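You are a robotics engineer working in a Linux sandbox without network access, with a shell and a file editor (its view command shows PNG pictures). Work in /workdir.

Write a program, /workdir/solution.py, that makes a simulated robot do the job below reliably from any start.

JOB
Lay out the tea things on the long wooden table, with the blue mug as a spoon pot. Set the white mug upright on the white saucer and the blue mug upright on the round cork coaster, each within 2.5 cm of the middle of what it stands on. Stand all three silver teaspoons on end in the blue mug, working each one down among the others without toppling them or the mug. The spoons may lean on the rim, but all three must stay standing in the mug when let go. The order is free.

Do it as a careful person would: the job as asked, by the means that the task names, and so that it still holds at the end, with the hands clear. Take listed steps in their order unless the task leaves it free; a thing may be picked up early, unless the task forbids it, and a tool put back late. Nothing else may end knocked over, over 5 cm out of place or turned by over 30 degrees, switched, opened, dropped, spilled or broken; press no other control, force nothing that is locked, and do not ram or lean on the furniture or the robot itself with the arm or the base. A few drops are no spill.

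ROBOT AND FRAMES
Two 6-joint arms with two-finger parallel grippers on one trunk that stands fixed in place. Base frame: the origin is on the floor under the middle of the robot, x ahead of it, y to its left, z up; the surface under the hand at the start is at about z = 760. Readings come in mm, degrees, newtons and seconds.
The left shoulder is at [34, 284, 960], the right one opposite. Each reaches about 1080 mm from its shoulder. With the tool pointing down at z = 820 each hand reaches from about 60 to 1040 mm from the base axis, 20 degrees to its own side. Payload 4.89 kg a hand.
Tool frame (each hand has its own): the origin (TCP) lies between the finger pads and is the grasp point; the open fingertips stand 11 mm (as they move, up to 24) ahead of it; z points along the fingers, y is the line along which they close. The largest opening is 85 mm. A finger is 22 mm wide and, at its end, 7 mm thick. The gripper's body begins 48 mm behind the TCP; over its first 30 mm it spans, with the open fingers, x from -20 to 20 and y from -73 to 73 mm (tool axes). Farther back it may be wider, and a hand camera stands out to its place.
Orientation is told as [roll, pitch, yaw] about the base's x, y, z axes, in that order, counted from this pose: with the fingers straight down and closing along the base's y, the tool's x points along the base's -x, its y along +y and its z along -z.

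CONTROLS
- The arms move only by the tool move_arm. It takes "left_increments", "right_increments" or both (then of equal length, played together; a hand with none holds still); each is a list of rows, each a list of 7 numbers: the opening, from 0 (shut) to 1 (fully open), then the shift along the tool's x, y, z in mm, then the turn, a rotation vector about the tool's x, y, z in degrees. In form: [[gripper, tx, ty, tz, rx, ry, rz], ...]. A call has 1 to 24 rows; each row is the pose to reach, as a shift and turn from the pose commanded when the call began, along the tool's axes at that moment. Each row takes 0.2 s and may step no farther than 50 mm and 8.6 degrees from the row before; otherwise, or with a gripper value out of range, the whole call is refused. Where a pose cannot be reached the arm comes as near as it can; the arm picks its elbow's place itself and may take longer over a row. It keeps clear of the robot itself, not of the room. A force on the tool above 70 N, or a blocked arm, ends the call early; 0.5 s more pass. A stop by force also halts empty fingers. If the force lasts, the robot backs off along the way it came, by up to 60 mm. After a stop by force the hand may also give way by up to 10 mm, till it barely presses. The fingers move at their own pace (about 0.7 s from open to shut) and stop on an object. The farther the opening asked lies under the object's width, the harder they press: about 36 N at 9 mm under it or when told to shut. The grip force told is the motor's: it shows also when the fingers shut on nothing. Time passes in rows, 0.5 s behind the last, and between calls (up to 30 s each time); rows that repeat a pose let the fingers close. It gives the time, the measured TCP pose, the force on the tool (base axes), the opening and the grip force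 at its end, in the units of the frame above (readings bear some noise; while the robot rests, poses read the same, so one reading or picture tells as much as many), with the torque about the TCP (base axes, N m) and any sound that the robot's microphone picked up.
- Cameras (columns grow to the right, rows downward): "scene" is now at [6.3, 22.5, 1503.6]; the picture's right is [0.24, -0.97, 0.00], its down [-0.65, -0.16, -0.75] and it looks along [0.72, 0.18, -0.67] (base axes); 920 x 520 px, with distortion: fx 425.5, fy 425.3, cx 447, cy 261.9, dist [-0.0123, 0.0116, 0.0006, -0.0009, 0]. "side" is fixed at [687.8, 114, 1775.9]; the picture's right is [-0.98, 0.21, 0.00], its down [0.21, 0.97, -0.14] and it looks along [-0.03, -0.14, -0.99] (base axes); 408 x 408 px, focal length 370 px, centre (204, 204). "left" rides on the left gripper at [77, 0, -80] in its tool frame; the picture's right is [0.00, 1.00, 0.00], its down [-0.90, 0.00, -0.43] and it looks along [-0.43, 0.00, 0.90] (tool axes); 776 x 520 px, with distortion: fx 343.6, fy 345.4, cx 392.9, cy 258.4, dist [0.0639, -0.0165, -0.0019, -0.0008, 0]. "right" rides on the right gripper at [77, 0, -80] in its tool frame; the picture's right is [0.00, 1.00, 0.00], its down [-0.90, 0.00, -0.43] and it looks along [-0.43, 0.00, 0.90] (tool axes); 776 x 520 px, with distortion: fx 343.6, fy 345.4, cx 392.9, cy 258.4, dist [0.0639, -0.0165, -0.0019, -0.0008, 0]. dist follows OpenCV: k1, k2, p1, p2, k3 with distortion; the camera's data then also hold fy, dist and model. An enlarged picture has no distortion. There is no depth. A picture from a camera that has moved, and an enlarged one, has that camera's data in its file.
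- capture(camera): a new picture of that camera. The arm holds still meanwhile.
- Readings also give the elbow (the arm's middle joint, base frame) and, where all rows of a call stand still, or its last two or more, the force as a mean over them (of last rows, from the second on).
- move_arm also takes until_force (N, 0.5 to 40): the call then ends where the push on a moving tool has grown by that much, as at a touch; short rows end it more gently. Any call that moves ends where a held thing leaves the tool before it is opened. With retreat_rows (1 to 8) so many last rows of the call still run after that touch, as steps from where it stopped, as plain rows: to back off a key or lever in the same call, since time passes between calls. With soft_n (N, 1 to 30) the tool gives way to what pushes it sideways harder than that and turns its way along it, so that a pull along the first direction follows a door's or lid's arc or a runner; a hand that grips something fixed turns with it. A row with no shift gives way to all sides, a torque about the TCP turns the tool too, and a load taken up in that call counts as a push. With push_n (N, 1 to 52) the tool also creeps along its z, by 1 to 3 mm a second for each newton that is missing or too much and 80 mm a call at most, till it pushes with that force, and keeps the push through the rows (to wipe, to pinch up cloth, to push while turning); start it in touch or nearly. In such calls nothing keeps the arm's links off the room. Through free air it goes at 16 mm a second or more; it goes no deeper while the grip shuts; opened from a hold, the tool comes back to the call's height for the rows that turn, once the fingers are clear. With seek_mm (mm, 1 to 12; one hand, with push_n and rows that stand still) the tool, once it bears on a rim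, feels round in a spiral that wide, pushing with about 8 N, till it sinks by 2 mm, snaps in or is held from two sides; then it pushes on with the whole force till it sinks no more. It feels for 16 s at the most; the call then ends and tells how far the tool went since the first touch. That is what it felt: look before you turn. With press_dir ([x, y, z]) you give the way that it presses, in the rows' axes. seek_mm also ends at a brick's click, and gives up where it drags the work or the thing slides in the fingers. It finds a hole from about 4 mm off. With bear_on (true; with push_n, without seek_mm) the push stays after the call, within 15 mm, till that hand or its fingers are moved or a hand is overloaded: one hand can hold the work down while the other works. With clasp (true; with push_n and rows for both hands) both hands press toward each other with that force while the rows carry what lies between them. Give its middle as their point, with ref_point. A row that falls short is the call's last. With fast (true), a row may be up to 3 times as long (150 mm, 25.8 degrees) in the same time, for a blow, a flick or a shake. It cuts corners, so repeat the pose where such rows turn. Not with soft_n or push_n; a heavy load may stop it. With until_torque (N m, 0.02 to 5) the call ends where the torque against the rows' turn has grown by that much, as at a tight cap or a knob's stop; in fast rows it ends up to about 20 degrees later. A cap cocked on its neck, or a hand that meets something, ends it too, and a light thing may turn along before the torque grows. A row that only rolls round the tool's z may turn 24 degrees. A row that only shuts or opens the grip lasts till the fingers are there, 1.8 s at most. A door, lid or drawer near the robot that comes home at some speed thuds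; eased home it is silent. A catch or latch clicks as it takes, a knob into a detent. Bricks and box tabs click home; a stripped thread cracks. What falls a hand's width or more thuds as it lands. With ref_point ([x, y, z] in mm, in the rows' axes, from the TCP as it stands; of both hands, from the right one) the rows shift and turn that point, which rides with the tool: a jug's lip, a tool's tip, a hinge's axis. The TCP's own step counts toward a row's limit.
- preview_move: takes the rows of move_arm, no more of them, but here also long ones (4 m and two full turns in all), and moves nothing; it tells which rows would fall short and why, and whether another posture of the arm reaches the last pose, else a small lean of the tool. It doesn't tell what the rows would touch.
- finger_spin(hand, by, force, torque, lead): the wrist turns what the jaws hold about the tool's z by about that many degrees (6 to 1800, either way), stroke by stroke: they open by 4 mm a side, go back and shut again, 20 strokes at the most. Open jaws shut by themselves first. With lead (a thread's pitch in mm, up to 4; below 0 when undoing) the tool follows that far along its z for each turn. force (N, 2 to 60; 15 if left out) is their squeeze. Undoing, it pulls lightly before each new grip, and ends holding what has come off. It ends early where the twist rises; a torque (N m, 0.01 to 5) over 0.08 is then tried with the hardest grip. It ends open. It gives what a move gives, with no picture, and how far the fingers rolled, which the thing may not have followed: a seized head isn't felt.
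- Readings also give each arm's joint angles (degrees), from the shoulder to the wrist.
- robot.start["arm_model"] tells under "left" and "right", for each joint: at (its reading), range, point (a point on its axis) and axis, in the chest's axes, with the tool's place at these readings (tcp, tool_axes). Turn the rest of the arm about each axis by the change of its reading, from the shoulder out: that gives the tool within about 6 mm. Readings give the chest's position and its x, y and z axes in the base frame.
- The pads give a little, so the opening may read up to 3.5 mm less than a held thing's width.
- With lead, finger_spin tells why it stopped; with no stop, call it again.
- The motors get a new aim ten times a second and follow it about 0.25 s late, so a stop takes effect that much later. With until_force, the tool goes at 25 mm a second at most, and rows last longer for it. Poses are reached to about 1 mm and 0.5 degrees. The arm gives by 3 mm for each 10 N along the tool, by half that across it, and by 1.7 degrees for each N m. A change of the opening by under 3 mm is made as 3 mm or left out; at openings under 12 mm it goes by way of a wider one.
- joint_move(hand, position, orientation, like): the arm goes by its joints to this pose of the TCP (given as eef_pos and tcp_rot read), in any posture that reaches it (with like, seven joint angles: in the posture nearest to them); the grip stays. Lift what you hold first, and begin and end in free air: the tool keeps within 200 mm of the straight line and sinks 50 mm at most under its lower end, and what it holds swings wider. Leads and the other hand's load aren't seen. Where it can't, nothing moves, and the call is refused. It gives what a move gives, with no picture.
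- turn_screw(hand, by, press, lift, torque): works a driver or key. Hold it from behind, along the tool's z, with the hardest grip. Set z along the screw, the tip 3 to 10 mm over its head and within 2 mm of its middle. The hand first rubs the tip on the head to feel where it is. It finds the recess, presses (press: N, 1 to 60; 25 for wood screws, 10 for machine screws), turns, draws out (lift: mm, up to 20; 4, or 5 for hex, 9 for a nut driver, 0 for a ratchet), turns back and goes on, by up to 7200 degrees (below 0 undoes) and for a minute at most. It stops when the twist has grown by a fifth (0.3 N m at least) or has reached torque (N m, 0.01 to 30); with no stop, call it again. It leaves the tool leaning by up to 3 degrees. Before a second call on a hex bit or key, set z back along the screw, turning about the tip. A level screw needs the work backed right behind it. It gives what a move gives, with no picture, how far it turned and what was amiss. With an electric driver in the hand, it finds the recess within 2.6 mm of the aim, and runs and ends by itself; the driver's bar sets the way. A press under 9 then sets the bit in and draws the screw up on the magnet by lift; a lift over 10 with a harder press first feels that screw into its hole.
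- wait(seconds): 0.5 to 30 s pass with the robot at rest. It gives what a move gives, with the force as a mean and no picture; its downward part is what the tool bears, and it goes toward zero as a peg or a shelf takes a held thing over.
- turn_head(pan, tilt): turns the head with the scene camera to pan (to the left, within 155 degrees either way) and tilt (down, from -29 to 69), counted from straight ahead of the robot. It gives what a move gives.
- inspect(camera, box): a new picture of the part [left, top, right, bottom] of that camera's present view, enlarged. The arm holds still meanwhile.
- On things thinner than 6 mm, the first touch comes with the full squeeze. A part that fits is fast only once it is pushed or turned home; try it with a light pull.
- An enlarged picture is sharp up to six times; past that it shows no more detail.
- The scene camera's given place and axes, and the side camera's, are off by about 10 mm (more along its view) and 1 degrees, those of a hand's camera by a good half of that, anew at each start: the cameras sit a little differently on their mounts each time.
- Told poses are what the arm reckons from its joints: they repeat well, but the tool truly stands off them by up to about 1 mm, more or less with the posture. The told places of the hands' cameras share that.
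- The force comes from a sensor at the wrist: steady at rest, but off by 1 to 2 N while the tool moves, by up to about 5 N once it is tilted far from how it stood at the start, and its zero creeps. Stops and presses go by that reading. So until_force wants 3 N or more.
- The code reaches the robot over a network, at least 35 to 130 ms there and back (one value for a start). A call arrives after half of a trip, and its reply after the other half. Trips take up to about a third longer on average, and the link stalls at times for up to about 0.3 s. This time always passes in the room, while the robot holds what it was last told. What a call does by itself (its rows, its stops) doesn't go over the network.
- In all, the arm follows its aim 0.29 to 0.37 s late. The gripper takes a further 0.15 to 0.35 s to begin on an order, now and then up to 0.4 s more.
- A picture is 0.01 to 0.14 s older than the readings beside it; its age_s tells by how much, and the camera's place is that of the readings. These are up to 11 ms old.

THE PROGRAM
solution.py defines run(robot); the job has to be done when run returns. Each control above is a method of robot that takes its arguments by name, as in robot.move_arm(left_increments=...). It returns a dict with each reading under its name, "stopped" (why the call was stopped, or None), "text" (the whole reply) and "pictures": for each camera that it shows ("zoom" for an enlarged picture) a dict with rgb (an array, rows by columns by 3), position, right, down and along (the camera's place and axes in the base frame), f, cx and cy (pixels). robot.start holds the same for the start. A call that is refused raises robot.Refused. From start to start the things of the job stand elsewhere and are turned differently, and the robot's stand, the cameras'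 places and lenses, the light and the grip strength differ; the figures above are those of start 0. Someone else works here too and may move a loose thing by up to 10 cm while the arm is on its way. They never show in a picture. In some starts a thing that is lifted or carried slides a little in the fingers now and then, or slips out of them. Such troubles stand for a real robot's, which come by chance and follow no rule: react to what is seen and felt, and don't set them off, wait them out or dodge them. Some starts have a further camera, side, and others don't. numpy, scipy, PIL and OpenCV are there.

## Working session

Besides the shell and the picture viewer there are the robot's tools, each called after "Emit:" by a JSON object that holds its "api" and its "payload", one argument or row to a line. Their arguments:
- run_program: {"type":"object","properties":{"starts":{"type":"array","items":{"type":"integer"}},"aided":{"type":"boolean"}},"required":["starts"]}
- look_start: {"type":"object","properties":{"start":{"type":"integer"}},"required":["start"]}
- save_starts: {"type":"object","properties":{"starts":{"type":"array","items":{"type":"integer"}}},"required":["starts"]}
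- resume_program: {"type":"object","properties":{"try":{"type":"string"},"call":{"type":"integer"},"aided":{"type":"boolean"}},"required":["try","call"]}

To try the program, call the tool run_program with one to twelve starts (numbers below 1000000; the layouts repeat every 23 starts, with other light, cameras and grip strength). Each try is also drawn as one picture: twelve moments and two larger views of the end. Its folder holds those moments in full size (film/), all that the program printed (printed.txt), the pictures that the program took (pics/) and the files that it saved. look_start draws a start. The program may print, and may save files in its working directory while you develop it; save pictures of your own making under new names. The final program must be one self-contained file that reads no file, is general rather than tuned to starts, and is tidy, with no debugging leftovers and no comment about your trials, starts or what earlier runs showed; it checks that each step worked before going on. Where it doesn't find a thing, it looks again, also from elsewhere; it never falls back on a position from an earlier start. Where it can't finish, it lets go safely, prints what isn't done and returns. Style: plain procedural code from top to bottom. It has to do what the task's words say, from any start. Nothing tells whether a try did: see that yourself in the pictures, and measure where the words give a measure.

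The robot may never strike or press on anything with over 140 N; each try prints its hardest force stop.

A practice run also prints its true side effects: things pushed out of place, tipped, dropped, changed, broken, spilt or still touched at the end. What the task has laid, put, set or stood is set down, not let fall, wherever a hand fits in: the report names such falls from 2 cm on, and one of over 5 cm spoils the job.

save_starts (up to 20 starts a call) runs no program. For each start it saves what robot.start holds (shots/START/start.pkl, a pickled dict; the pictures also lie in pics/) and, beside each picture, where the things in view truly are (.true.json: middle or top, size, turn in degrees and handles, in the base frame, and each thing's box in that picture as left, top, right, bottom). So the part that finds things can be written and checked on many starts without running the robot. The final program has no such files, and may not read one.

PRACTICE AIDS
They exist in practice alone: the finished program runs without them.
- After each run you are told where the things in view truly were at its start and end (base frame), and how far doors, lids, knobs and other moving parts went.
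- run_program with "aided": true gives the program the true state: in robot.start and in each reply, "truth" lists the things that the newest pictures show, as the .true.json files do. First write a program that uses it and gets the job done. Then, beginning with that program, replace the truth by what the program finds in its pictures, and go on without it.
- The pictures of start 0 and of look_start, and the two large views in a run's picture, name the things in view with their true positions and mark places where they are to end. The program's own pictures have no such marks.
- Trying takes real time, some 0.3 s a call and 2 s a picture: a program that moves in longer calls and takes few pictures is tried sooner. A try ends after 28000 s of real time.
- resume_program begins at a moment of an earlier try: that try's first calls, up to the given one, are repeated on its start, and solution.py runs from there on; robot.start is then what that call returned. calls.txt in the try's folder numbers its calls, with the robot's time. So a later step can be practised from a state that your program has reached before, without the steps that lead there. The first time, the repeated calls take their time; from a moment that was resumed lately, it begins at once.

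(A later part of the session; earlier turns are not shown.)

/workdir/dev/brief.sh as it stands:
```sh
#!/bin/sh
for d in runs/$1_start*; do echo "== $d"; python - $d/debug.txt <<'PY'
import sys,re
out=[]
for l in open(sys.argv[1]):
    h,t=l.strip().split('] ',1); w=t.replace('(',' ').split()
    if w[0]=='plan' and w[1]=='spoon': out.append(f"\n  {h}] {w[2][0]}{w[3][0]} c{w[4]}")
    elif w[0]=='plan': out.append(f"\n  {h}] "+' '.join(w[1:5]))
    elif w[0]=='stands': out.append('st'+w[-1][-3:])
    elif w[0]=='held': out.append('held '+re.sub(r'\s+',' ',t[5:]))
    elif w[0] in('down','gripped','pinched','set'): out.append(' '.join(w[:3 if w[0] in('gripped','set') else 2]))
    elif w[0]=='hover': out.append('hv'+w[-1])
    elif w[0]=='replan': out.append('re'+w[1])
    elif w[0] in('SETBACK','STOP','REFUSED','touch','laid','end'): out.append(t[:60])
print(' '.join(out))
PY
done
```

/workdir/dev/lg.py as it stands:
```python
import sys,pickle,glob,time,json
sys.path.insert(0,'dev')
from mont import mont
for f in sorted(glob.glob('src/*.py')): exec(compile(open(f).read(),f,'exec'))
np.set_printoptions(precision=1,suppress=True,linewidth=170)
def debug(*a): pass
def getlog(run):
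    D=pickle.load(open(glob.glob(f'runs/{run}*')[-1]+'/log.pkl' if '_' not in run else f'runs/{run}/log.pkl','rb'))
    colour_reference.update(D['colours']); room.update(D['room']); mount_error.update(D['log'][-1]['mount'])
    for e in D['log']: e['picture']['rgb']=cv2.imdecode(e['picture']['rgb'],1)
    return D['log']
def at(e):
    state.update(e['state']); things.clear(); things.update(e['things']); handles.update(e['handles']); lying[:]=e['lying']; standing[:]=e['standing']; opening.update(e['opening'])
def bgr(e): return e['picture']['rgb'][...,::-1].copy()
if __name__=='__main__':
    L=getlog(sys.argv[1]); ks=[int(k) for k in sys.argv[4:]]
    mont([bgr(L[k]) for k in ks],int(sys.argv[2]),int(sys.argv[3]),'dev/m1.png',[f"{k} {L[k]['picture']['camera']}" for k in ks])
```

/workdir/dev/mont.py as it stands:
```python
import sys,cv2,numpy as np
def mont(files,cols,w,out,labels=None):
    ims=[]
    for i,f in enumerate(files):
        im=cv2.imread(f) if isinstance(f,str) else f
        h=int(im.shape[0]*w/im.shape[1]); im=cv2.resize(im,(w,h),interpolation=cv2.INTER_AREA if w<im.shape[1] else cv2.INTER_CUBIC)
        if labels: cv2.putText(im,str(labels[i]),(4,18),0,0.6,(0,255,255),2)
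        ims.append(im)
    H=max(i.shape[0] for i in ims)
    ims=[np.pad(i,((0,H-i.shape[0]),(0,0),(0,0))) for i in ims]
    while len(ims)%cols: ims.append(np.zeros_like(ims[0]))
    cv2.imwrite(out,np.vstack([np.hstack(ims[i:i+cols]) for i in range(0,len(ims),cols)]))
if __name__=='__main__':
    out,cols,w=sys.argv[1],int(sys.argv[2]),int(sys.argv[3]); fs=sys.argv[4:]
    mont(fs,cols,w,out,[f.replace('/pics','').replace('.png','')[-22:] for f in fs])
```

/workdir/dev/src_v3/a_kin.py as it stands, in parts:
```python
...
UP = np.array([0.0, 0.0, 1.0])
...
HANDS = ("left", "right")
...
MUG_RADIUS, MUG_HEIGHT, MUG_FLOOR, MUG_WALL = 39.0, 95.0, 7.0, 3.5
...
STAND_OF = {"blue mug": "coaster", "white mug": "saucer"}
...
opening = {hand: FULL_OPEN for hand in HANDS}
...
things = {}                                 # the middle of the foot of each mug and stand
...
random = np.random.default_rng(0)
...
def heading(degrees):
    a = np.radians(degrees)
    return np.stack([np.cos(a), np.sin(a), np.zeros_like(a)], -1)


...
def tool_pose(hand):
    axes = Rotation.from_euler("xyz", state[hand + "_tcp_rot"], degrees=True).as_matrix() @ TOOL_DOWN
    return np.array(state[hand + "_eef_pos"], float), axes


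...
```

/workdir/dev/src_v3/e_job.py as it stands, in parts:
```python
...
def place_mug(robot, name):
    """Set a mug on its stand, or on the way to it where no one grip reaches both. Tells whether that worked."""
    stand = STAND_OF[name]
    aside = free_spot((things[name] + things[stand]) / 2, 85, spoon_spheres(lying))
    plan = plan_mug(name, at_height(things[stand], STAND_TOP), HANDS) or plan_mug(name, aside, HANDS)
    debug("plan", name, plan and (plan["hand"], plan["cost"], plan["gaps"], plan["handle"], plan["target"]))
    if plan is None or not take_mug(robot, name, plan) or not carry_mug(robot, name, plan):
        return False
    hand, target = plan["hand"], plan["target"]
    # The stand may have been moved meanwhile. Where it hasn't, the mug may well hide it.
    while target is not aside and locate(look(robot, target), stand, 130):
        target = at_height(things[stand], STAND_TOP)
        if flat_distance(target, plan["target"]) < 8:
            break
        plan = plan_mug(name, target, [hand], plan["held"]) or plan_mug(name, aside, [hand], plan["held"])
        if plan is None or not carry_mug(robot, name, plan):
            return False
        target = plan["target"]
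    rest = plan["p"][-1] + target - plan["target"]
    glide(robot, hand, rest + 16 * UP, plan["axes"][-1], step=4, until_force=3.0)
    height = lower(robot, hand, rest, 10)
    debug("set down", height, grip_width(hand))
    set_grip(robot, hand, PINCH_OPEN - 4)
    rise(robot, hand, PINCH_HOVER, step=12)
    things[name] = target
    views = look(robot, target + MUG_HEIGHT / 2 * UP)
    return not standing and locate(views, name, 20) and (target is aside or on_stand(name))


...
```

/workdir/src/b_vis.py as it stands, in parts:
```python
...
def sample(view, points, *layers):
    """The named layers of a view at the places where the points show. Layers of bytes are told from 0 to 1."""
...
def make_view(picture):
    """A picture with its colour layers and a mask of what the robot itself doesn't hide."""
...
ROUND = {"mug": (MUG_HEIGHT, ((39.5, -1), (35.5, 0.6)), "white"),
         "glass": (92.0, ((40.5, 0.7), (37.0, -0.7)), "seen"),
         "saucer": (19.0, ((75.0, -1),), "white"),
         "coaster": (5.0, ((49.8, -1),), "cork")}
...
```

```bash
cd /workdir; sort -k2 -n dev/mem.txt | tail -1; sh dev/brief.sh 014 | sed -e 's/gripped [-0-9.]* /g/g; s/pinched /p/g; s/set down /sd/g; s/held /h/g' | cut -c1-200
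```

```text
09:08:45 3495 335 335 331
== runs/014_start100

  [33 48.7 p14] white mug right 1.71 p6.50 sd2.21 
  [52 105.2 p23] blue mug left 2.09 p5.50 sd1.21 
  [73 140.1 p32] r- c5.00 hv0.60 g8.50 h8.50 0.10 [ 1.3 -0.3 -1.4] re4.57 down -0.07 st.40 
  [101 194.7 p43] l- c4.46 hv0.63 g8.00 h8.00 0.06 [ 0.8 -0.4 0.9] re4.22 down 0.04 st.37 st.32 
  [130 259.5 p54] l- c4.42 hv0.87 g8.00 h8.00 0.11 [-0.2 1. -2.4] re3.99 down 0.07 st.33 st.36 st.33 st.38 st.31 st.28 end 860.73
== runs/014_start101

  [33 53.4 p14] white mug right 1.71 p6.30 sd2.71 
  [52 112.1 p23] blue mug right 4.52 p7.50 sd2.91 
  [72 146.7 p32] l- c4.29 hv0.88 g8.40 STOP stopped in row 6 (left hand): the hthing left the t SETBACK spoon stopped in row 6 (left hand): the hthing l 
  [116 232.0 p48] l1 c4.55 hv0.86 g8.40 h8.10 0.31 [-4.5 -1. 5.8] re4.02 down -0.24 st.55 
  [146 320.5 p60] l1 c4.28 hv0.74 g8.40 STOP stopped in row 4 (left hand): the hthing left the t SETBACK spoon stopped in row 4 (left hand): the hthing l st.58 
  [197 437.0 p82] l1 c4.16 hv0.73 g8.40 h8.10 0.20 [-0.8 0.7 2.2] re3.95 down 0.10 st.84 st.51 
  [225 492.3 p93] l- c4.42 hv0.80 g8.10 h8.10 0.19 [1.8 0.1 3.1] re4.22 down 0.32 st.64 st.57 st.58 st.77 st.63 st.60 end 1175.80
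== runs/014_start102

  [33 51.8 p14] white mug right 1.84 p6.40 sd2.27 
  [52 110.9 p23] blue mug right 3.00 p6.00 sd6.21 
  [73 149.5 p32] l- c4.45 hv0.86 g8.00 h8.00 0.22 [ 2.1 -0.7 1.2] re4.07 down -0.62 st.56 
  [101 211.8 p42] l- c4.35 hv0.67 g8.00 h8.00 0.03 [ 10.4 1.7 -33.3] re3.87 down -0.55 st.66 st.54 
  [130 271.2 p53] l- c4.81 hv0.67 g8.00 SETBACK spoon None st.71 st.59 
  [190 414.2 p78] l- c4.60 hv0.71 g8.00 h8.00 0.18 [5.9 1.4 9.5] re4.38 down -0.17 st.64 st.45 st.37 st.86 st.62 st.50 end 1069.42
== runs/014_start103

  [33 50.3 p14] white mug right 1.70 SETBACK white mug None 
  [70 142.0 p31] white mug right 1.69 p6.80 sd0.98 
  [89 201.4 p39] blue mug right 2.85 p6.80 sd0.75 
  [110 235.8 p48] l1 c4.17 hv0.84 g8.40 h8.40 0.18 [-0.3 -0.2 -1.8] re3.53 down 0.96 st.47 
  [139 291.9 p60] l1 c4.27 hv0.71 g8.40 h8.40 0.19 [-1.7 -1. -0.3] re3.88 down 0.19 st.70 st.67 
  [169 350.5 p72] l- c4.54 hv0.85 g8.00 h8.00 0.15 [ 5.7 0.9 -2.5] re6.12 down 0.04 st.76 st.74 st.65 st.74 st.77 st.60 end 971.32
== runs/014_start104

  [33 50.5 p14] white mug right 1.69 p6.50 sd1.91 
  [52 109.8 p23] blue mug right 7.74 p7.90 sd0.74 
  [73 145.3 p32] l1 c5.78 hv0.86 g8.40 h8.40 0.36 [-0.5 -0.8 1.2] re4.86 down -0.61 st.64 
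  [103 208.4 p43] l1 c4.49 hv0.81 g8.40 h8.40 0.20 [ 0.3 -1.5 0.6] re4.08 down 0.20 st.70 st.54 
  [133 276.5 p55] l- c4.37 hv0.62 g8.40 h8.40 0.17 [ 1.3 0.8 -1.5] re4.13 down -0.21 st.76 st.58 st.52 st.67 st.62 st.50 end 870.89
== runs/014_start105

  [33 52.0 p14] white mug right 1.73 p5.60 sd1.01 
  [52 110.1 p23] blue mug right 3.50 p6.40 sd0.02 
  [72 143.4 p32] l1 c4.42 hv0.74 g8.10 h8.10 0.27 [-2.4 -1. -0.2] re3.70 down 0.52 st.53 
  [102 203.4 p44] l- c4.35 hv0.84 g8.40 h8.40 0.17 [-0.3 0.1 0.5] re3.90 down 0.03 st.51 st.40 
  [131 263.5 p55] l1 c8.53 hv0.74 g8.10 h8.10 0.32 [-1. 0.6 0.5] re6.65 down 0.07 st.68 st.55 st.41 st.70 st.59 st.55 end 822.03
== runs/014_start106

  [33 51.1 p14] white mug right 1.53 p6.30 sd4.40 
  [52 110.4 p23] blue mug right 8.51 p7.90 sd0.31 
  [72 145.5 p31] r1 c5.85 hv0.87 g8.20 h8.20 0.25 [0.1 0.2 2. ] re4.33 down 0.10 st.62 
  [103 207.0 p43] shift left 1.51 77.58 hv0.69 g5.90 laid [-0.  -2.4  0. ] 0.82 
  [120 246.3 p48] r1 c6.21 hv0.78 g2.60 SETBACK spoon None st.60 
  [169 355.7 p70] r- c4.59 hv0.74 g7.90 STOP stopped in row 7 (right hand): the hthing left the  SETBACK spoon stopped in row 7 (right hand): the hthing  st.74 
  [221 477.6 p92] r1 c4.37 hv0.87 g8.20 h7.90 0.25 [-0.9 0.8 4.8] re3.99 down -0.48 st.57 st.27 
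  [251 537.4 p104] shift left 2.16 83.42 hv0.93 g6.30 laid [-0.8  0.4  0. ] 0.93 
  [267 569.4 p109] l1 c5.13 hv0.88 g8.20 h8.20 0.18 [-1.2 0.7 -4.4] re6.27 down -0.43 st.88 st.77 st.44 st.66 st.64 st.30 end 1288.86
== runs/014_start107

  [33 49.6 p14] white mug right 1.53 p6.40 sd1.50 
  [52 106.3 p23] blue mug right 3.94 p6.40 sd0.81 
  [73 144.1 p32] l1 c3.87 hv0.87 g8.30 h8.30 0.24 [-1.3 0.7 2. ] re3.56 down 0.30 st.63 
  [102 203.3 p43] l- c4.17 hv0.82 g8.00 h8.00 0.18 [5.7 1.4 1.7] re4.92 down 0.55 st.50 st.52 
  [131 265.6 p54] l1 c5.48 hv0.60 g8.30 h8.30 0.23 [-0.1 1.7 0.3] re4.67 down -0.24 st.84 st.65 st.48 st.88 st.65 st.58 end 860.39
== runs/014_start108

  [33 50.5 p14] white mug right 1.74 p5.20 sd1.11 
  [52 108.2 p23] blue mug right 4.50 p7.20 sd-0.49 
  [72 140.5 p32] l- c4.50 hv0.88 g8.50 h8.50 0.27 [-1. -0.9 2.2] re3.90 down 0.67 st.62 
  [101 206.5 p42] l1 c4.19 hv0.77 g8.50 h8.50 0.25 [0.9 0.4 1.2] re3.96 down 0.12 st.71 st.45 
  [131 267.3 p54] l1 c4.16 hv0.58 g7.90 h7.90 0.19 [-1.7 1.1 0.3] re3.83 down 0.06 st.85 st.54 st.54 st.79 st.66 st.58 end 866.33
== runs/014_start109

  [33 48.9 p14] white mug right 1.66 p6.30 sd1.67 
  [51 104.9 p22] blue mug right 4.52 p7.10 sd0.61 
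  [72 140.6 p31] l1 c4.16 hv0.57 g8.40 h8.40 0.23 [ 0.5 1.1 -0.2] re3.54 down 0.04 st.65 
  [102 195.0 p43] l1 c4.46 hv0.84 g8.00 STOP stopped in row 4 (left hand): the hthing left the t SETBACK spoon stopped in row 4 (left hand): the hthing l st.61 
  [153 308.1 p65] l1 c4.30 hv0.80 g8.00 h8.00 0.24 [-2.2 1.8 -2.3] re4.07 down 0.50 st.56 st.47 
  [182 364.4 p77] l1 c6.06 hv0.61 g8.40 h8.00 0.37 [-1.3 0.8 5.5] re5.82 down -0.11 st.66 st.67 st.35 st.53 st.49 st.50 end 967.93
== runs/014_start110

  [33 49.4 p14] white mug left 1.67 p6.50 sd1.51 
  [54 112.8 p23] blue mug right 5.55 p7.10 sd18.73 SETBACK blue mug None 
  [105 199.8 p45] blue mug left 2.18 p6.50 sd1.70 
  [125 256.8 p54] r- c4.54 hv0.83 g8.50 h8.50 0.08 [-0.6 -1.5 -3.7] re4.45 down -0.23 st.55 
  [155 321.4 p65] l1 c6.19 hv0.51 g8.50 h8.50 0.19 [1.7 0.2 6.2] re4.98 down 0.61 st.67 st.53 
  [185 377.2 p77] shift left 1.27 77.46 hv0.88 g6.50 laid [-0.5  0.   0. ] 0.76 
  [201 408.6 p82] l1 c4.66 hv0.65 g8.50 h8.20 0.16 [-2.9 -0.5 14.8] re4.11 down -0.05 st.85 st.64 st.67 st.62 st.57 st.73 end 1067.95
== runs/014_start111

  [33 50.3 p14] white mug right 1.67 p6.40 sd0.57 
  [51 108.0 p22] blue mug right 2.99 p6.40 sd0.47 
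  [71 138.6 p31] l1 c4.33 hv0.89 g0.00 SETBACK spoon None 
  [115 224.0 p47] l1 c4.12 hv0.88 g8.30 h8.30 0.23 [ 1.3 1.7 -0.6] re3.67 down -0.31 st.65 
  [143 298.8 p59] l1 c4.34 hv0.66 g8.30 h8.00 0.24 [1.6 1.8 0.1] re3.97 down 0.00 st.60 st.55 
  [173 355.8 p71] shift left 0.80 80.03 hv0.82 g6.10 STOP stopped in row 4 (left hand): the hthing left the t SETBACK spoon stopped in row 4 (left hand): the hthing l st.52 st.39 
  [222 462.3 p93] l- c5.52 hv0.69 g8.00 STOP stopped in row 11 (left hand): the hthing left the  SETBACK spoon stopped in row 11 (left hand): the hthing  st.50 st.42 
  [273 586.5 p114] l- c3.73 hv0.84 g9.00 STOP stopped in row 4 (left hand): the hthing left the t SETBACK spoon stopped in row 4 (left hand): the hthing l st.57 st.45 
  [323 705.0 p135] l- c3.29 hv0.78 g9.00 STOP stopped in row 4 (left hand): the hthing left the t SETBACK spoon stopped in row 4 (left hand): the hthing l st.54 st.56 
  [374 823.6 p156] l- c4.89 hv0.63 g2.90 SETBACK spoon None st.57 st.50 
  [423 945.3 p177] l1 c4.63 hv0.90 g8.00 h8.00 0.14 [-1.1 0.5 2.7] re3.91 down -0.46 st.52 st.56 st.36 st.54 st.59 st.37 end 1805.38
```

```bash
cd /workdir; grep -v "stands\|locate\|survey\|mugs\|things\|0\.[012][0-9]$" runs/014_start111/debug.txt | sed -n 16,60p | cut -c1-170; echo; grep -n "left the" -B3 runs/014_start111/moves.txt | cut -c1-140 | head -24; echo; grep -A9 '^\[130 ' runs/014_start102/debug.txt | cut -c1-150| head -12; awk '$1>=134 && $1<=150' runs/014_start102/moves.txt | cut -c1-150
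```

```text
[115 224.0 p47] plan spoon left 1.00 4.12 [  3.9   7.5 993.5  12.8 -33.8   6.7   2.1  30.    2.6  10.3]
[120 261.0 p50] hover [-0.8  0.6  0. ] -0.20 0.88
[124 269.7 p50] gripped 0.20 8.30
[130 276.2 p54] held 8.30 0.23 [ 1.3  1.7 -0.6]
[130 276.2 p54] replan (3.67 [  3.8   6.6 993.5  13.5 -30.    6.9   0.4  30.   -0.5  10.1])
[134 288.1 p54] down -0.31 10.12 8.30 (0.20 0.80 4.00)
[143 298.8 p59] plan spoon left 1.00 4.34 [  5.3   5.3   3.4  15.3 -67.8  -6.   -6.4  20.4  -3.6   7. ]
[149 313.1 p62] hover [-0.5  0.3  0. ] 0.00 0.66
[153 322.0 p62] gripped 0.30 8.30
[160 333.0 p66] held 8.00 0.24 [1.6 1.8 0.1]
[160 333.0 p66] replan (3.97 [  6.1   4.3   6.2  13.3 -68.7  -6.   -8.9  18.9  -4.    6.6])
[164 344.6 p66] down 0.00 6.59 8.00 (-2.20 0.60 1.90)
[173 355.8 p71] plan shift (left 0.80 (80.03 -4.77 -0.49 10.62 -12.71) [540. -10. 760.])
[178 365.2 p74] hover [-1.2  0.2  0. ] 0.00 0.82
[182 373.8 p74] gripped 0.21 6.10
[183 373.8 p74] STOP stopped in row 4 (left hand): the held thing left the tool; the commanded pose is now the measured one
[183 375.6 p74] SETBACK spoon stopped in row 4 (left hand): the held thing left the tool; the commanded pose is now the measured one
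[215 423.3 p88] spoon [567.3 111.1 760. ] -12.00 0.70 0.61
[222 462.3 p93] plan spoon left -1.00 5.52 [  6.5   4.7   3.9  13.2 -61.1 -17.7  -0.2  13.7   2.1   7.2]
[227 480.1 p95] hover [-0.8  0.2  0. ] 0.30 0.69
[231 488.8 p95] gripped 0.40 8.00
[233 490.3 p95] STOP stopped in row 11 (left hand): the held thing left the tool; the commanded pose is now the measured one
[233 493.8 p95] SETBACK spoon stopped in row 11 (left hand): the held thing left the tool; the commanded pose is now the measured one
[266 547.5 p109] spoon [650.2  26.4 775.1] -20.00 0.68 0.54
[273 586.5 p114] plan spoon left -1.00 3.73 [  9.2   6.7   2.4  11.3 -64.1 -17.1   4.9   1.9   6.5   0. ]
[278 602.0 p116] hover [-1.4  1.1  0. ] 0.50 0.84
[282 610.8 p116] gripped 0.30 9.00
[283 610.8 p116] STOP stopped in row 4 (left hand): the held thing left the tool; the commanded pose is now the measured one
[283 612.6 p116] SETBACK spoon stopped in row 4 (left hand): the held thing left the tool; the commanded pose is now the measured one
[316 666.6 p130] spoon [640.6  29.8 775.1] -24.00 0.68 0.53
[323 705.0 p135] plan spoon left -1.00 3.29 [ 11.9   6.7   7.    7.2 -57.6 -17.1   9.6  -3.3   9.6   0.9]
[328 723.2 p137] hover [-1.5  1.5  0. ] 0.80 0.78
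[332 732.0 p137] gripped 0.30 9.00
[334 733.6 p137] STOP stopped in row 4 (left hand): the held thing left the tool; the commanded pose is now the measured one
[334 735.7 p137] SETBACK spoon stopped in row 4 (left hand): the held thing left the tool; the commanded pose is now the measured one
[367 787.6 p151] spoon [641.   25.3 760. ] -24.00 0.70 0.46
[374 823.6 p156] plan spoon left -1.00 4.89 [  5.2   6.2   5.5  13.5 -56.5 -16.8   3.5  16.3   4.7   8.4]
[379 841.1 p158] hover [1.1 2.6 0. ] 2.80 0.63
[383 850.4 p158] gripped 0.40 2.90
[383 850.4 p158] SETBACK spoon None
[416 904.6 p172] spoon [638.1  21.  760. ] -40.00 0.74 0.60
[423 945.3 p177] plan spoon left 1.00 4.63 [  7.2   7.4   5.6  14.1 -75.5 -16.9  -1.1  18.5  -4.1   9.9]
[428 965.2 p179] hover [ 0.7 -0.6  0. ] -0.30 0.90
[432 974.1 p179] gripped 0.20 8.00
[440 988.5 p183] held 8.00 0.14 [-1.1  0.5  2.7]

104-180 371.4 left 17 [578.3, 107.8, 785.2] [-0.4, 4.9, -8.4] F [-0.7, -0.1, 0.9] w 24.3 0.1 stopped in row 15 (left hand): the force on the
105-181 372.3 left 1 [578.6, 107.9, 786.2] [-0.4, 4.9, -8.4] F [-0.9, -0.4, 0.0] w 24.3 0.1  
106-182 373.8 left 2 [578.6, 107.9, 786.2] [-0.4, 4.9, -8.4] F [-0.9, -0.1, -0.2] w 6.1 24.7  
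107:183 375.6 left 4 [578.2, 108.1, 821.3] [-0.4, 4.9, -8.4] F [-0.6, 0.2, -0.8] w 0.0 19.4 stopped in row 4 (left hand): the held thing lef
--
132-230 487.1 left 1 [540.6, 116.1, 785.4] [-0.4, 0.1, -11.0] F [-1.0, -1.3, -0.2] w 24.3 0.1  
133-231 488.8 left 2 [540.6, 116.1, 785.4] [-0.4, 0.1, -11.0] F [-1.0, -0.8, 0.0] w 8.0 26.9  
134-232 490.3 left 4 [539.9, 116.6, 820.4] [-0.4, 0.1, -11.0] F [0.1, -0.1, -0.9] w 8.0 26.5  
135:233 493.8 left 24 [667.4, 58.3, 849.2] [-20.2, -0.4, 30.8] F [-1.1, -0.8, 0.9] w 0.0 19.6 stopped in row 11 (left hand): the held thing 
--
160-280 608.1 left 18 [613.2, 41.3, 784.3] [0.1, -0.4, -20.7] F [-0.5, 0.1, 0.9] w 24.0 0.1 stopped in row 16 (left hand): the force on the 
161-281 609.1 left 1 [612.9, 41.1, 785.4] [0.1, -0.5, -20.7] F [-0.7, 0.2, 0.4] w 24.0 0.1  
162-282 610.8 left 2 [612.9, 41.1, 785.4] [0.1, -0.5, -20.6] F [-0.8, 0.4, 0.4] w 9.0 27.1  
163:283 612.6 left 4 [613.1, 41.5, 820.1] [0.1, -0.5, -20.7] F [-0.6, -0.7, -0.7] w 0.0 21.3 stopped in row 4 (left hand): the held thing le
--
189-331 730.3 left 1 [603.8, 45.0, 785.2] [0.0, -0.2, -21.8] F [-0.2, -0.2, 0.1] w 24.3 0.2  
190-332 732.0 left 2 [603.8, 45.0, 785.3] [0.0, -0.2, -21.3] F [-0.7, 0.1, 0.2] w 9.0 27.3  
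191-333 733.6 left 4 [603.3, 45.3, 820.2] [0.0, -0.2, -21.3] F [-1.3, -0.4, -1.2] w 9.0 26.8  
192:334 735.7 left 24 [642.3, 42.6, 829.0] [-5.9, -7.0, -6.4] F [-0.8, -0.1, 0.3] w 0.0 19.4 stopped in row 4 (left hand): the held thing le

[130 271.2 p53] locate blue mug [ 871.7 -107.5  766. ] 1.21 3.00
[130 271.2 p53] stands [-2.4  5.6  7. ] [31.6  4.3 92.5] 0.66
[130 271.2 p53] stands [ 10.5 -11.    7. ] [ 21.  -28.2  96.8] 0.54
[130 271.2 p53] plan spoon left -1.00 4.81 [  6.5   5.5   5.2  12.7  20.5 -17.3   4.3  16.    4.5   7.6]
[136 288.3 p56] hover [-1.8 -1.3  0. ] 0.30 0.67
[140 297.7 p56] gripped -0.30 8.00
[146 306.8 p59] locate blue mug [ 871.  -108.1  766. ] 0.96 0.26
[146 306.8 p59] locate blue mug [ 871.  -108.1  766. ] 0.96 0.26
[150 322.2 p59] SETBACK spoon None
[183 379.4 p73] mugs (([ 875.2 -108.4  763. ] 1.03 10.37) ([ 703.3 -266.3  763. ] 0.85 9.26)) (0.89 0.00)
[183 379.4 p73] survey saucer [ 701.1 -266.5  760. ] 0.95
[183 379.4 p73] survey coaster [ 873.2 -111.5  760. ] 0.73
137 291.1 left 7 [919.6, 191.6, 810.1] [-0.1, -0.3, -92.1] F [0.0, 0.0, 0.2] w 24.4 0.1  
138 295.0 left 18 [919.7, 190.6, 783.7] [-0.1, -0.3, -92.1] F [-0.7, 0.2, 0.8] w 24.4 0.1 stopped in row 16 (left hand): the force on the tool changed
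139 296.0 left 1 [919.7, 190.5, 784.6] [-0.1, -0.3, -92.1] F [-0.4, 0.3, 0.2] w 24.4 0.1  
140 297.7 left 2 [919.7, 190.4, 784.7] [-0.1, -0.3, -92.1] F [-0.7, 0.0, 0.3] w 8.0 32.6  
141 299.3 left 4 [919.8, 190.6, 819.5] [-0.1, -0.3, -92.1] F [-0.2, 0.1, -0.7] w 8.0 33.3  
142 305.6 left 24 [896.4, -57.8, 979.7] [-9.3, 69.2, -165.7] F [0.9, -0.3, -1.9] w 8.0 32.9  
143 306.8 left 2 [869.3, -103.5, 979.9] [0.4, 70.9, -159.3] F [1.6, -0.2, -1.4] w 8.0 32.7  
147 313.7 left 23 [922.5, 191.6, 818.4] [0.2, -0.2, -92.4] F [0.1, -0.5, -0.8] w 8.0 33.4  
148 318.3 left 20 [921.9, 192.2, 784.5] [0.2, -0.2, -92.4] F [0.1, -0.1, -0.2] w 8.0 32.7 stopped in row 20 (left hand): the force on the tool changed
149 319.9 left 2 [921.7, 192.8, 784.6] [0.2, -0.2, -92.4] F [0.0, -0.6, -0.3] w 24.0 0.0  
150 322.2 left 8 [921.8, 192.8, 869.1] [0.2, -0.2, -92.4] F [0.3, -0.3, -0.3] w 24.0 0.1  
```

```bash
cd /workdir; sed -n 13,32p runs/014_start110/debug.txt | cut -c1-170;  awk '$1>=56 && $1<=76' runs/014_start110/moves.txt | cut -c1-190; rm -f dev/m1.png; python dev/lg.py 014_start110 4 390 23 24 25 26 27 28 29 30
```

```text
[49 109.2 p20] set down 1.51 6.50
[54 112.8 p23] locate white mug [ 703.4 -160.2  766. ] 0.98 2.69
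[54 112.8 p23] plan blue mug (right 5.55 (10.61 5.41 37.74 20.00) -136.89 [694.8 193.1 766. ])
[59 127.5 p25] locate blue mug [ 880.5 -183.9  760. ] 1.23 1.68
[62 133.6 p25] pinched 7.10
[67 141.8 p28] locate coaster [693.3 192.5 760. ] 0.40 1.79
[67 141.8 p28] locate coaster [693.3 192.5 760. ] 0.40 1.79
[69 144.8 p28] set down 18.73 6.50
[74 148.2 p31] locate blue mug [688.8 195.5 766. ] 0.05 3.00
[74 148.2 p31] locate blue mug [716.8 192.  766. ] 0.99 2.65
[74 148.2 p31] SETBACK blue mug None
[105 199.8 p45] mugs (([719.8 194.2 763. ] 0.74 11.48) ([ 705.2 -160.1  763. ] 0.99 11.48)) (0.94 0.00)
[105 199.8 p45] survey saucer [ 702.5 -163.8  760. ] 0.93
[105 199.8 p45] survey coaster [695.2 193.3 760. ] 0.62
[105 199.8 p45] spoon [637.5  18.1 760. ] -56.00 0.73 0.60
[105 199.8 p45] spoon [878.5 332.3 760. ] -80.00 0.67 0.47
[105 199.8 p45] spoon [682.6 339.2 760. ] 88.00 0.59 0.42
[105 199.8 p45] spoon [ 666.8 -165.7  775.1] 92.00 0.28 0.17
[105 199.8 p45] things blue mug:[717.8 192.9 766. ] white mug:[ 703.7 -159.2  766. ] saucer:[ 702.5 -163.8  760. ] coaster:[695.2 193.3 760. ] white mug:-102.00 blue mug:
[105 199.8 p45] plan blue mug (left 2.18 (11.85 9.66 65.51 20.00) -66.30 [695.2 193.3 766. ])
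56 123.1 left 12 [669.5, 325.2, 999.1] [10.6, -28.5, -130.6] F [2.3, 0.0, 2.3] w 85.3 0.1  
57 127.5 right 16 [844.6, -179.4, 914.9] [-0.3, -17.0, -91.3] F [-1.3, 0.8, 1.1] w 34.0 0.2  
60 128.8 right 1 [843.6, -180.0, 900.6] [0.3, -17.1, -91.0] F [-0.3, 0.7, 1.1] w 34.0 0.0  
61 132.1 right 13 [842.5, -179.9, 851.3] [0.3, -17.1, -91.0] F [-0.6, 0.4, 0.9] w 34.0 0.1  
62 133.6 right 2 [842.8, -180.0, 851.8] [0.4, -17.0, -91.0] F [-0.9, -0.4, 3.5] w 7.1 22.9  
63 139.1 right 24 [814.8, 77.7, 876.4] [-0.2, -16.9, -14.2] F [0.5, -0.1, -2.8] w 6.5 22.4  
64 141.8 right 10 [704.9, 157.3, 878.6] [-0.1, -17.1, 20.9] F [1.4, -0.7, -3.4] w 6.5 22.9  
68 143.7 right 2 [705.3, 156.7, 875.5] [-0.1, -17.0, 20.8] F [0.8, -1.0, -2.8] w 6.5 22.8 stopped in row 2 (right hand): the force on the tool changed by as much as  
69 144.8 right 15 [704.8, 156.6, 875.4] [-0.1, -17.0, 20.8] F [0.9, -0.3, -2.2] w 6.5 22.5 stopped in row 3 (right hand): the force on the tool changed by as much as  
70 146.3 right 2 [704.7, 156.9, 874.9] [-0.3, -17.5, 20.9] F [1.0, -0.5, -0.3] w 29.9 0.1  
71 148.2 right 6 [704.4, 156.6, 940.4] [-0.3, -17.5, 20.9] F [1.0, -0.6, -0.5] w 29.9 0.1  
75 153.7 left 19 [399.6, 350.5, 1200.0] [0.0, 0.1, -0.1] F [1.0, 0.6, 0.3] w 85.3 0.0  
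76 158.3 right 17 [403.2, -351.7, 1200.5] [0.2, 0.3, 0.2] F [0.3, 0.4, 0.4] w 85.3 0.0  
```

View /workdir/dev/m1.png

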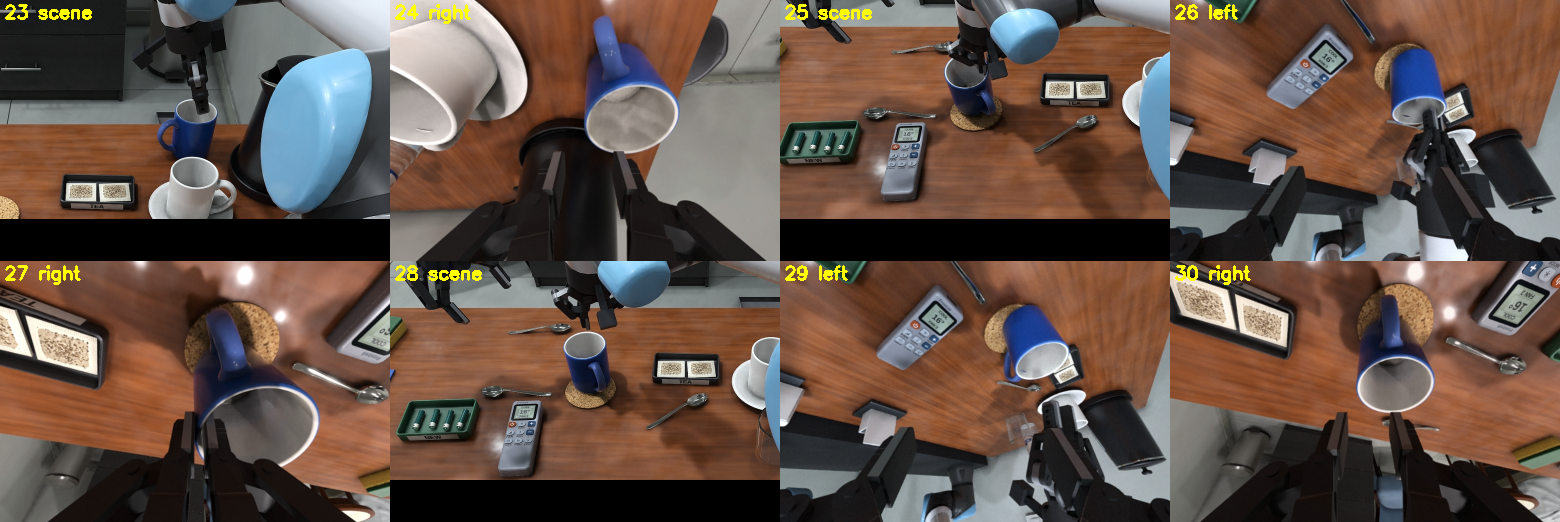

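```bash
cd /workdir; cat > dev/t22.py <<'EOF'
import sys
__name__='x'; exec(open('dev/lg.py').read())
def fit_pinched(views, foot, tool):
    """The foot and the lean of a mug that may have slid and swung between the pads, and the contrast along its rim."""
    pivot, rim = tool[0] + 12 * tool[1][:, 2], heading(np.arange(0, 360, 6))
    rows = random.uniform(-1, 1, (3000, 3)) * [14, 14, 25]
    for blur in (2.0, 1.4, 1.0, 0.8):
        leans = Rotation.from_rotvec(rows[:, 2:] * tool[1][:, 1], degrees=True).as_matrix()
        feet = pivot + leans @ (foot - pivot) + rows[:, :2] @ tool[1][:, ::2].T
        total, weight = 0.0, 0.0
        for view in views:
            for radius, sign in ROUND["mug"][1]:
                (inner, seen), (outer, seen_too) = (
                    sample(view, feet[:, None] + (r * rim + MUG_HEIGHT * UP) @ np.swapaxes(leans, 1, 2), "light", "seen")
                    for r in (radius - blur, radius + blur))
                total, weight = total + sign * (np.tanh((outer - inner) / 20) * seen * seen_too).sum(1), weight + seen.sum(1) / 2
        scores = total / max(np.median(weight), 20)
        noise = random.normal(0, 0.6 * blur, (600, 3)) * np.linspace(0, 1.3, 600)[:, None]
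        best=rows[scores.argmax()]
        rows = rows[scores.argsort()[-20:]][np.arange(600) % 20] + noise
    return feet[scores.argmax()], leans[scores.argmax()], float(scores.max()), best
for run_ in sys.argv[1:]:
    L=getlog(run_)
    import re
    D=open(f'runs/{run_}/debug.txt').read().splitlines()
    for n,l in enumerate(D):
        if 'set down' not in l: continue
        k=int(re.search(r'p(\d+)\]',l).group(1)); ks=[j for j in range(k-3,k) if L[j]['state']['clock']==L[k-1]['state']['clock']]
        at(L[k-1]); hand=[h for h in HANDS if opening[h]==0][0]
        name=[m for m in STAND_OF if things[m][2]>770][0]
        nxt=[x for x in D[n+1:n+3] if 'locate' in x][-1]; landed=np.array([float(x) for x in re.search(r'\[([^\]]*)\] [-0-9.]+ [-0-9.]+$',nxt).group(1).split()])
        out=f"{run_[-3:]} {name[0]} sd {l.split()[-2]:>5} landed {(landed-things[name])[:2]}"
        for sel in ([j for j in ks if L[j]['picture']['camera']==hand], ks):
            f,le,s,b=fit_pinched([make_view(L[j]['picture']) for j in sel],things[name],tool_pose(hand))
            low=f[2]-things[name][2]-39*np.hypot(le[0,2],le[1,2])
            out+=f" | n{len(sel)} {b} s{s:.2f} foot {(f-things[name])[:2]} low {low:.1f}"
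        print(out)
EOF
python dev/t22.py 014_start110 014_start102 014_start106 014_start101 014_start111 013_start21 013_start31; awk '$1>=100 && $1<=112 || $1>=124 && $1<=134' runs/014_start102/moves.txt | cut -c1-110
```

```text
110 w sd  1.51 landed [1.1 3.9] | n1 [-1.2  4.9 -1. ] s1.38 foot [-2.3 -0.5] low -5.6 | n3 [ 1.5  3.8 -1.7] s0.79 foot [-0.7 -0.1] low -4.9
110 b sd 18.73 landed [22.  -1.1] | n1 [ -4.   17.6 -17.2] s1.13 foot [30.3 11.5] low -23.7 | n3 [ -2.2  17.4 -14.6] s0.77 foot [25.4  9.7] low -23.3
110 b sd  1.70 landed [-1.5  2. ] | n1 [-2.7  1.8  0. ] s1.46 foot [0.7 2.6] low -1.8 | n3 [-2.8  1.8 -0.3] s1.31 foot [0.8 3. ] low -1.9
102 w sd  2.27 landed [-0.4  1.1] | n1 [-1.8  3.6 -1.2] s1.42 foot [ 3.8 -0.5] low -4.2 | n3 [ 0.2  2.6 -0.2] s1.21 foot [ 0.4 -0. ] low -2.7
102 b sd  6.21 landed [-2.2  2.9] | n1 [0.  5.3 1.7] s1.48 foot [2.  1.7] low -6.5 | n3 [0.1 5.4 2.4] s0.99 foot [2.7 2.3] low -6.9
106 w sd  4.40 landed [1.1 2.4] | n1 [-2.7  6.8 -0.2] s1.44 foot [ 2.8 -1.3] low -7.0 | n3 [-1.3  6.1  0.6] s1.31 foot [ 0.5 -0.2] low -6.4
106 b sd  0.31 landed [ 0.2 -3. ] | n1 [-1.5  0.8 -0.4] s1.22 foot [1.9 1.1] low -0.2 | n3 [ 2.2 -1.2 -1.2] s0.91 foot [-0.7 -0.4] low -0.7
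101 w sd  2.71 landed [-0.4  3. ] | n1 [ 1.9  4.  -0.4] s1.44 foot [ 1.2 -0.3] low -4.4 | n3 [ 0.3  4.6 -1. ] s1.00 foot [-1.2  0.3] low -5.3
101 b sd  2.91 landed [-0.9  5.3] | n1 [-0.8  2.6  2.9] s1.46 foot [1.7 3.7] low -4.6 | n3 [-0.5  1.8  5.5] s0.96 foot [3.1 7. ] low -5.2
111 w sd  0.57 landed [0.4 1.7] | n1 [-1.   1.8 -0.8] s1.41 foot [ 2.3 -0.3] low -2.2 | n3 [-0.6  2.3 -0.3] s1.30 foot [ 1.1 -0.1] low -2.4
111 b sd  0.47 landed [-1.4 -0.2] | n1 [-0.1  1.9 -0.3] s1.40 foot [ 0.  -0.4] low -2.2 | n3 [-0.8  2.7 -1.5] s1.22 foot [ 0.3 -2.5] low -3.8
t21 w sd  4.01 landed [2.4 0.6] | n1 [ 1.3 -0.9  2.2] s1.45 foot [-2.3  3.7] low -0.6 | n3 [-0.9  0.4 -2. ] s0.80 foot [ 1.9 -3.1] low -1.6
t21 b sd  0.80 landed [-2.5  1.8] | n1 [-3.4  1.6 -1.5] s1.42 foot [2.8 5. ] low -2.0 | n3 [-1.   1.2  1.6] s1.10 foot [-0.5 -0.9] low -2.0
t31 w sd  1.71 landed [ 0.5 -1.4] | n1 [ 0.6 -0.9  0.2] s1.47 foot [-0.8  0.2] low 0.7 | n3 [3.1 2.7 5.5] s1.04 foot [-10.1   2.4] low -6.2
t31 b sd  3.91 landed [4.  0.1] | n1 [-1.5 -0.6 -0.1] s1.43 foot [1.4 0.8] low 0.5 | n3 [-0.5 -1.3  0.6] s1.23 foot [-0.3 -0.2] low 1.0
102 218.9 left 16 [401.2, 351.2, 1198.8] [0.0, -0.2, -0.1] F [0.2, -0.2, -0.5] w 84.8 0.0  
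103 223.7 right 17 [905.7, -166.5, 1144.5] [-15.3, -11.4, 98.2] F [-0.7, -0.6, -1.4] w 85.2 0.0  
104 228.1 left 15 [824.5, 202.8, 870.5] [0.0, 0.0, -99.4] F [0.4, -0.6, -0.5] w 50.0 0.1  
108 230.9 left 7 [822.3, 204.0, 809.2] [0.1, -0.1, -98.9] F [0.3, -1.1, -0.1] w 24.0 0.1  
109 234.7 left 17 [822.2, 203.7, 783.5] [0.1, -0.1, -98.9] F [-0.2, -0.6, 0.2] w 24.0 0.0 stopped in row 16 (l
110 235.7 left 1 [822.1, 203.8, 784.6] [0.1, -0.1, -98.9] F [0.4, -0.6, 0.1] w 24.0 0.1  
111 237.4 left 2 [822.2, 203.8, 784.6] [0.1, -0.1, -98.9] F [0.3, -0.2, 0.5] w 8.0 32.8  
112 238.9 left 4 [822.0, 203.8, 820.3] [0.1, -0.1, -98.9] F [0.8, -0.2, -0.3] w 8.0 32.6  
124 268.2 left 16 [735.8, -38.0, 1031.6] [18.5, -6.4, -120.6] F [0.1, 1.0, -1.4] w 85.2 0.0  
127 271.2 right 5 [769.4, -164.2, 1134.1] [-11.1, 6.8, 116.2] F [-0.7, -0.1, -1.3] w 85.2 0.0  
131 279.7 left 21 [401.3, 351.2, 1200.1] [-0.3, 0.0, 0.1] F [-0.3, -0.3, -0.8] w 85.2 0.1  
132 283.3 right 10 [821.6, -108.7, 1217.0] [18.8, 21.0, -178.7] F [-0.8, -0.4, -2.1] w 85.2 0.0  
133 288.3 left 18 [921.5, 191.2, 868.7] [-0.1, 0.2, -92.7] F [0.6, -1.0, 0.8] w 50.4 0.0  
```

```bash
cd /workdir; grep -n "held\|hover" runs/014_start102/debug.txt | cut -c1-60; rm -f dev/m1.png; python dev/lg.py 014_start102 4 390 45 46 47 48 56 57 58 55
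```

```text
22:[78 167.5 p34] hover [1.1 0.2 0. ] 0.00 0.86
25:[88 187.8 p37] held 8.00 0.22 [ 2.1 -0.7  1.2]
31:[107 228.1 p45] hover [-2.  -1.9  0. ] 0.30 0.67
34:[117 246.5 p48] held 8.00 0.03 [ 10.4   1.7 -33.3]
41:[136 288.3 p56] hover [-1.8 -1.3  0. ] 0.30 0.67
58:[196 431.9 p81] hover [-1.6 -2.2  0. ] 0.50 0.71
61:[205 449.9 p84] held 8.00 0.18 [5.9 1.4 9.5]
```

View /workdir/dev/m1.png

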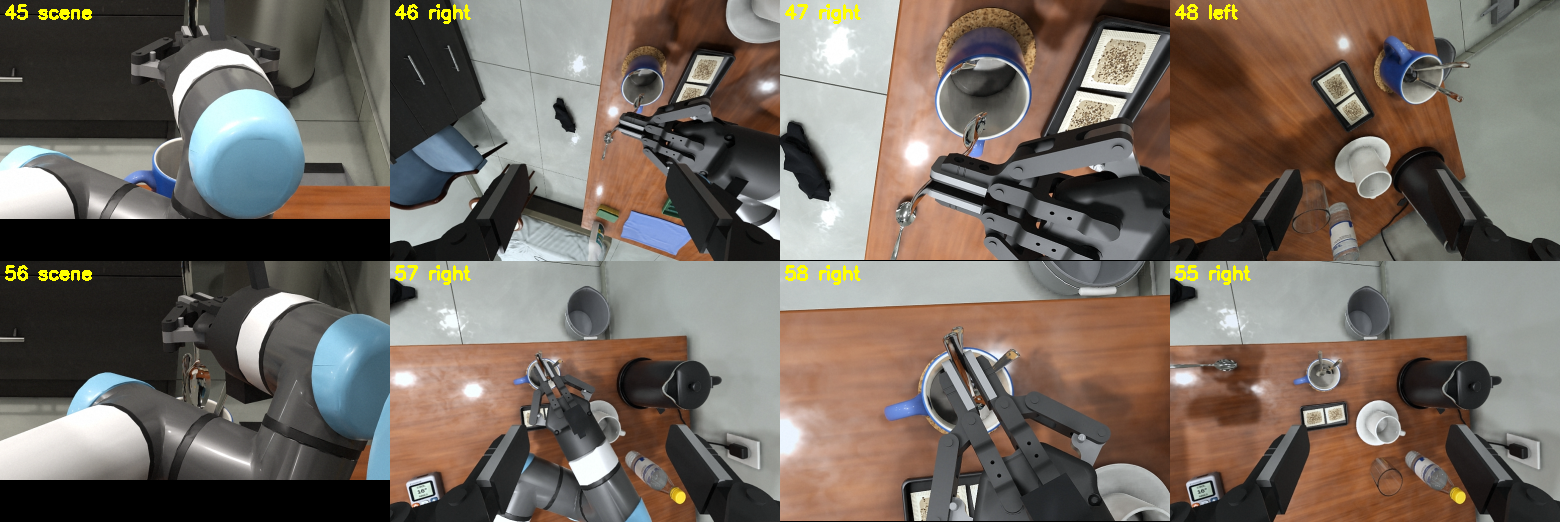

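```bash
cd /workdir; cat > dev/t23.py <<'EOF'
import re,glob,sys,numpy as np
rows=[]
for f in sorted(sum((glob.glob(f'runs/{r}_start*/debug.txt') for r in sys.argv[1:]),[])):
    D=open(f).read().splitlines(); cur=None; nst=0
    for n,l in enumerate(D):
        if 'plan spoon' in l:
            w=l.split('plan spoon')[1].replace('[',' ').replace(']',' ').split(); cur=(w[0],float(w[1]),float(w[7]),float(w[5])>900)
        if 'gripped' in l and cur and n+1<len(D) and 'locate blue' in D[n+1]:
            w=D[n+1].split('blue mug')[1].replace('[',' ').replace(']',' ').split(); x,y=float(w[0]),float(w[1]); sh=float(w[-1])
            s=1 if cur[0]=='left' else -1
            rel=s*((cur[2]-np.degrees(np.arctan2(y-420*s,x-60))+180)%360-180)
            held=[d for d in D[n+2:n+4] if 'held' in d]; sc=float(held[0].split()[5]) if held else -1
            rows.append((rel,cur[1],sh,sc,cur[3],f.split('/')[1][9:],x))
rows.sort()
for lo in range(-90,90,15):
  for g in (1,-1):
    R=[r for r in rows if lo<=r[0]<lo+15 and r[1]==g]
    if R: print(lo,g,len(R),'first',sum(r[4] for r in R),'shown min %.2f med %.2f'%(min(r[2] for r in R),np.median([r[2] for r in R])),'held min %.2f med %.2f'%(min(r[3] for r in R),np.median([r[3] for r in R])))
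EOF
python dev/t23.py 011 012 013 014
```

```text
-90 1 3 first 1 shown min 1.93 med 1.93 held min 0.03 med 0.09
-90 -1 3 first 2 shown min 1.84 med 1.94 held min 0.06 med 0.10
-60 1 2 first 0 shown min 2.19 med 2.26 held min 0.14 med 0.26
-45 1 5 first 2 shown min 2.00 med 2.23 held min 0.24 med 0.29
-45 -1 3 first 2 shown min 2.00 med 2.00 held min 0.27 med 0.28
-30 1 4 first 1 shown min 2.00 med 2.00 held min 0.15 med 0.24
-30 -1 5 first 2 shown min 2.00 med 2.00 held min 0.16 med 0.22
-15 1 8 first 7 shown min 1.66 med 1.73 held min 0.18 med 0.26
0 1 7 first 5 shown min 1.52 med 1.58 held min -0.01 med 0.22
15 1 10 first 2 shown min 1.00 med 1.03 held min 0.10 med 0.20
30 1 8 first 0 shown min 1.00 med 1.34 held min 0.16 med 0.20
30 -1 7 first 1 shown min 1.03 med 1.17 held min 0.03 med 0.13
45 1 3 first 0 shown min 0.98 med 1.24 held min 0.16 med 0.18
45 -1 9 first 2 shown min 0.26 med 1.01 held min -1.00 med 0.12
```

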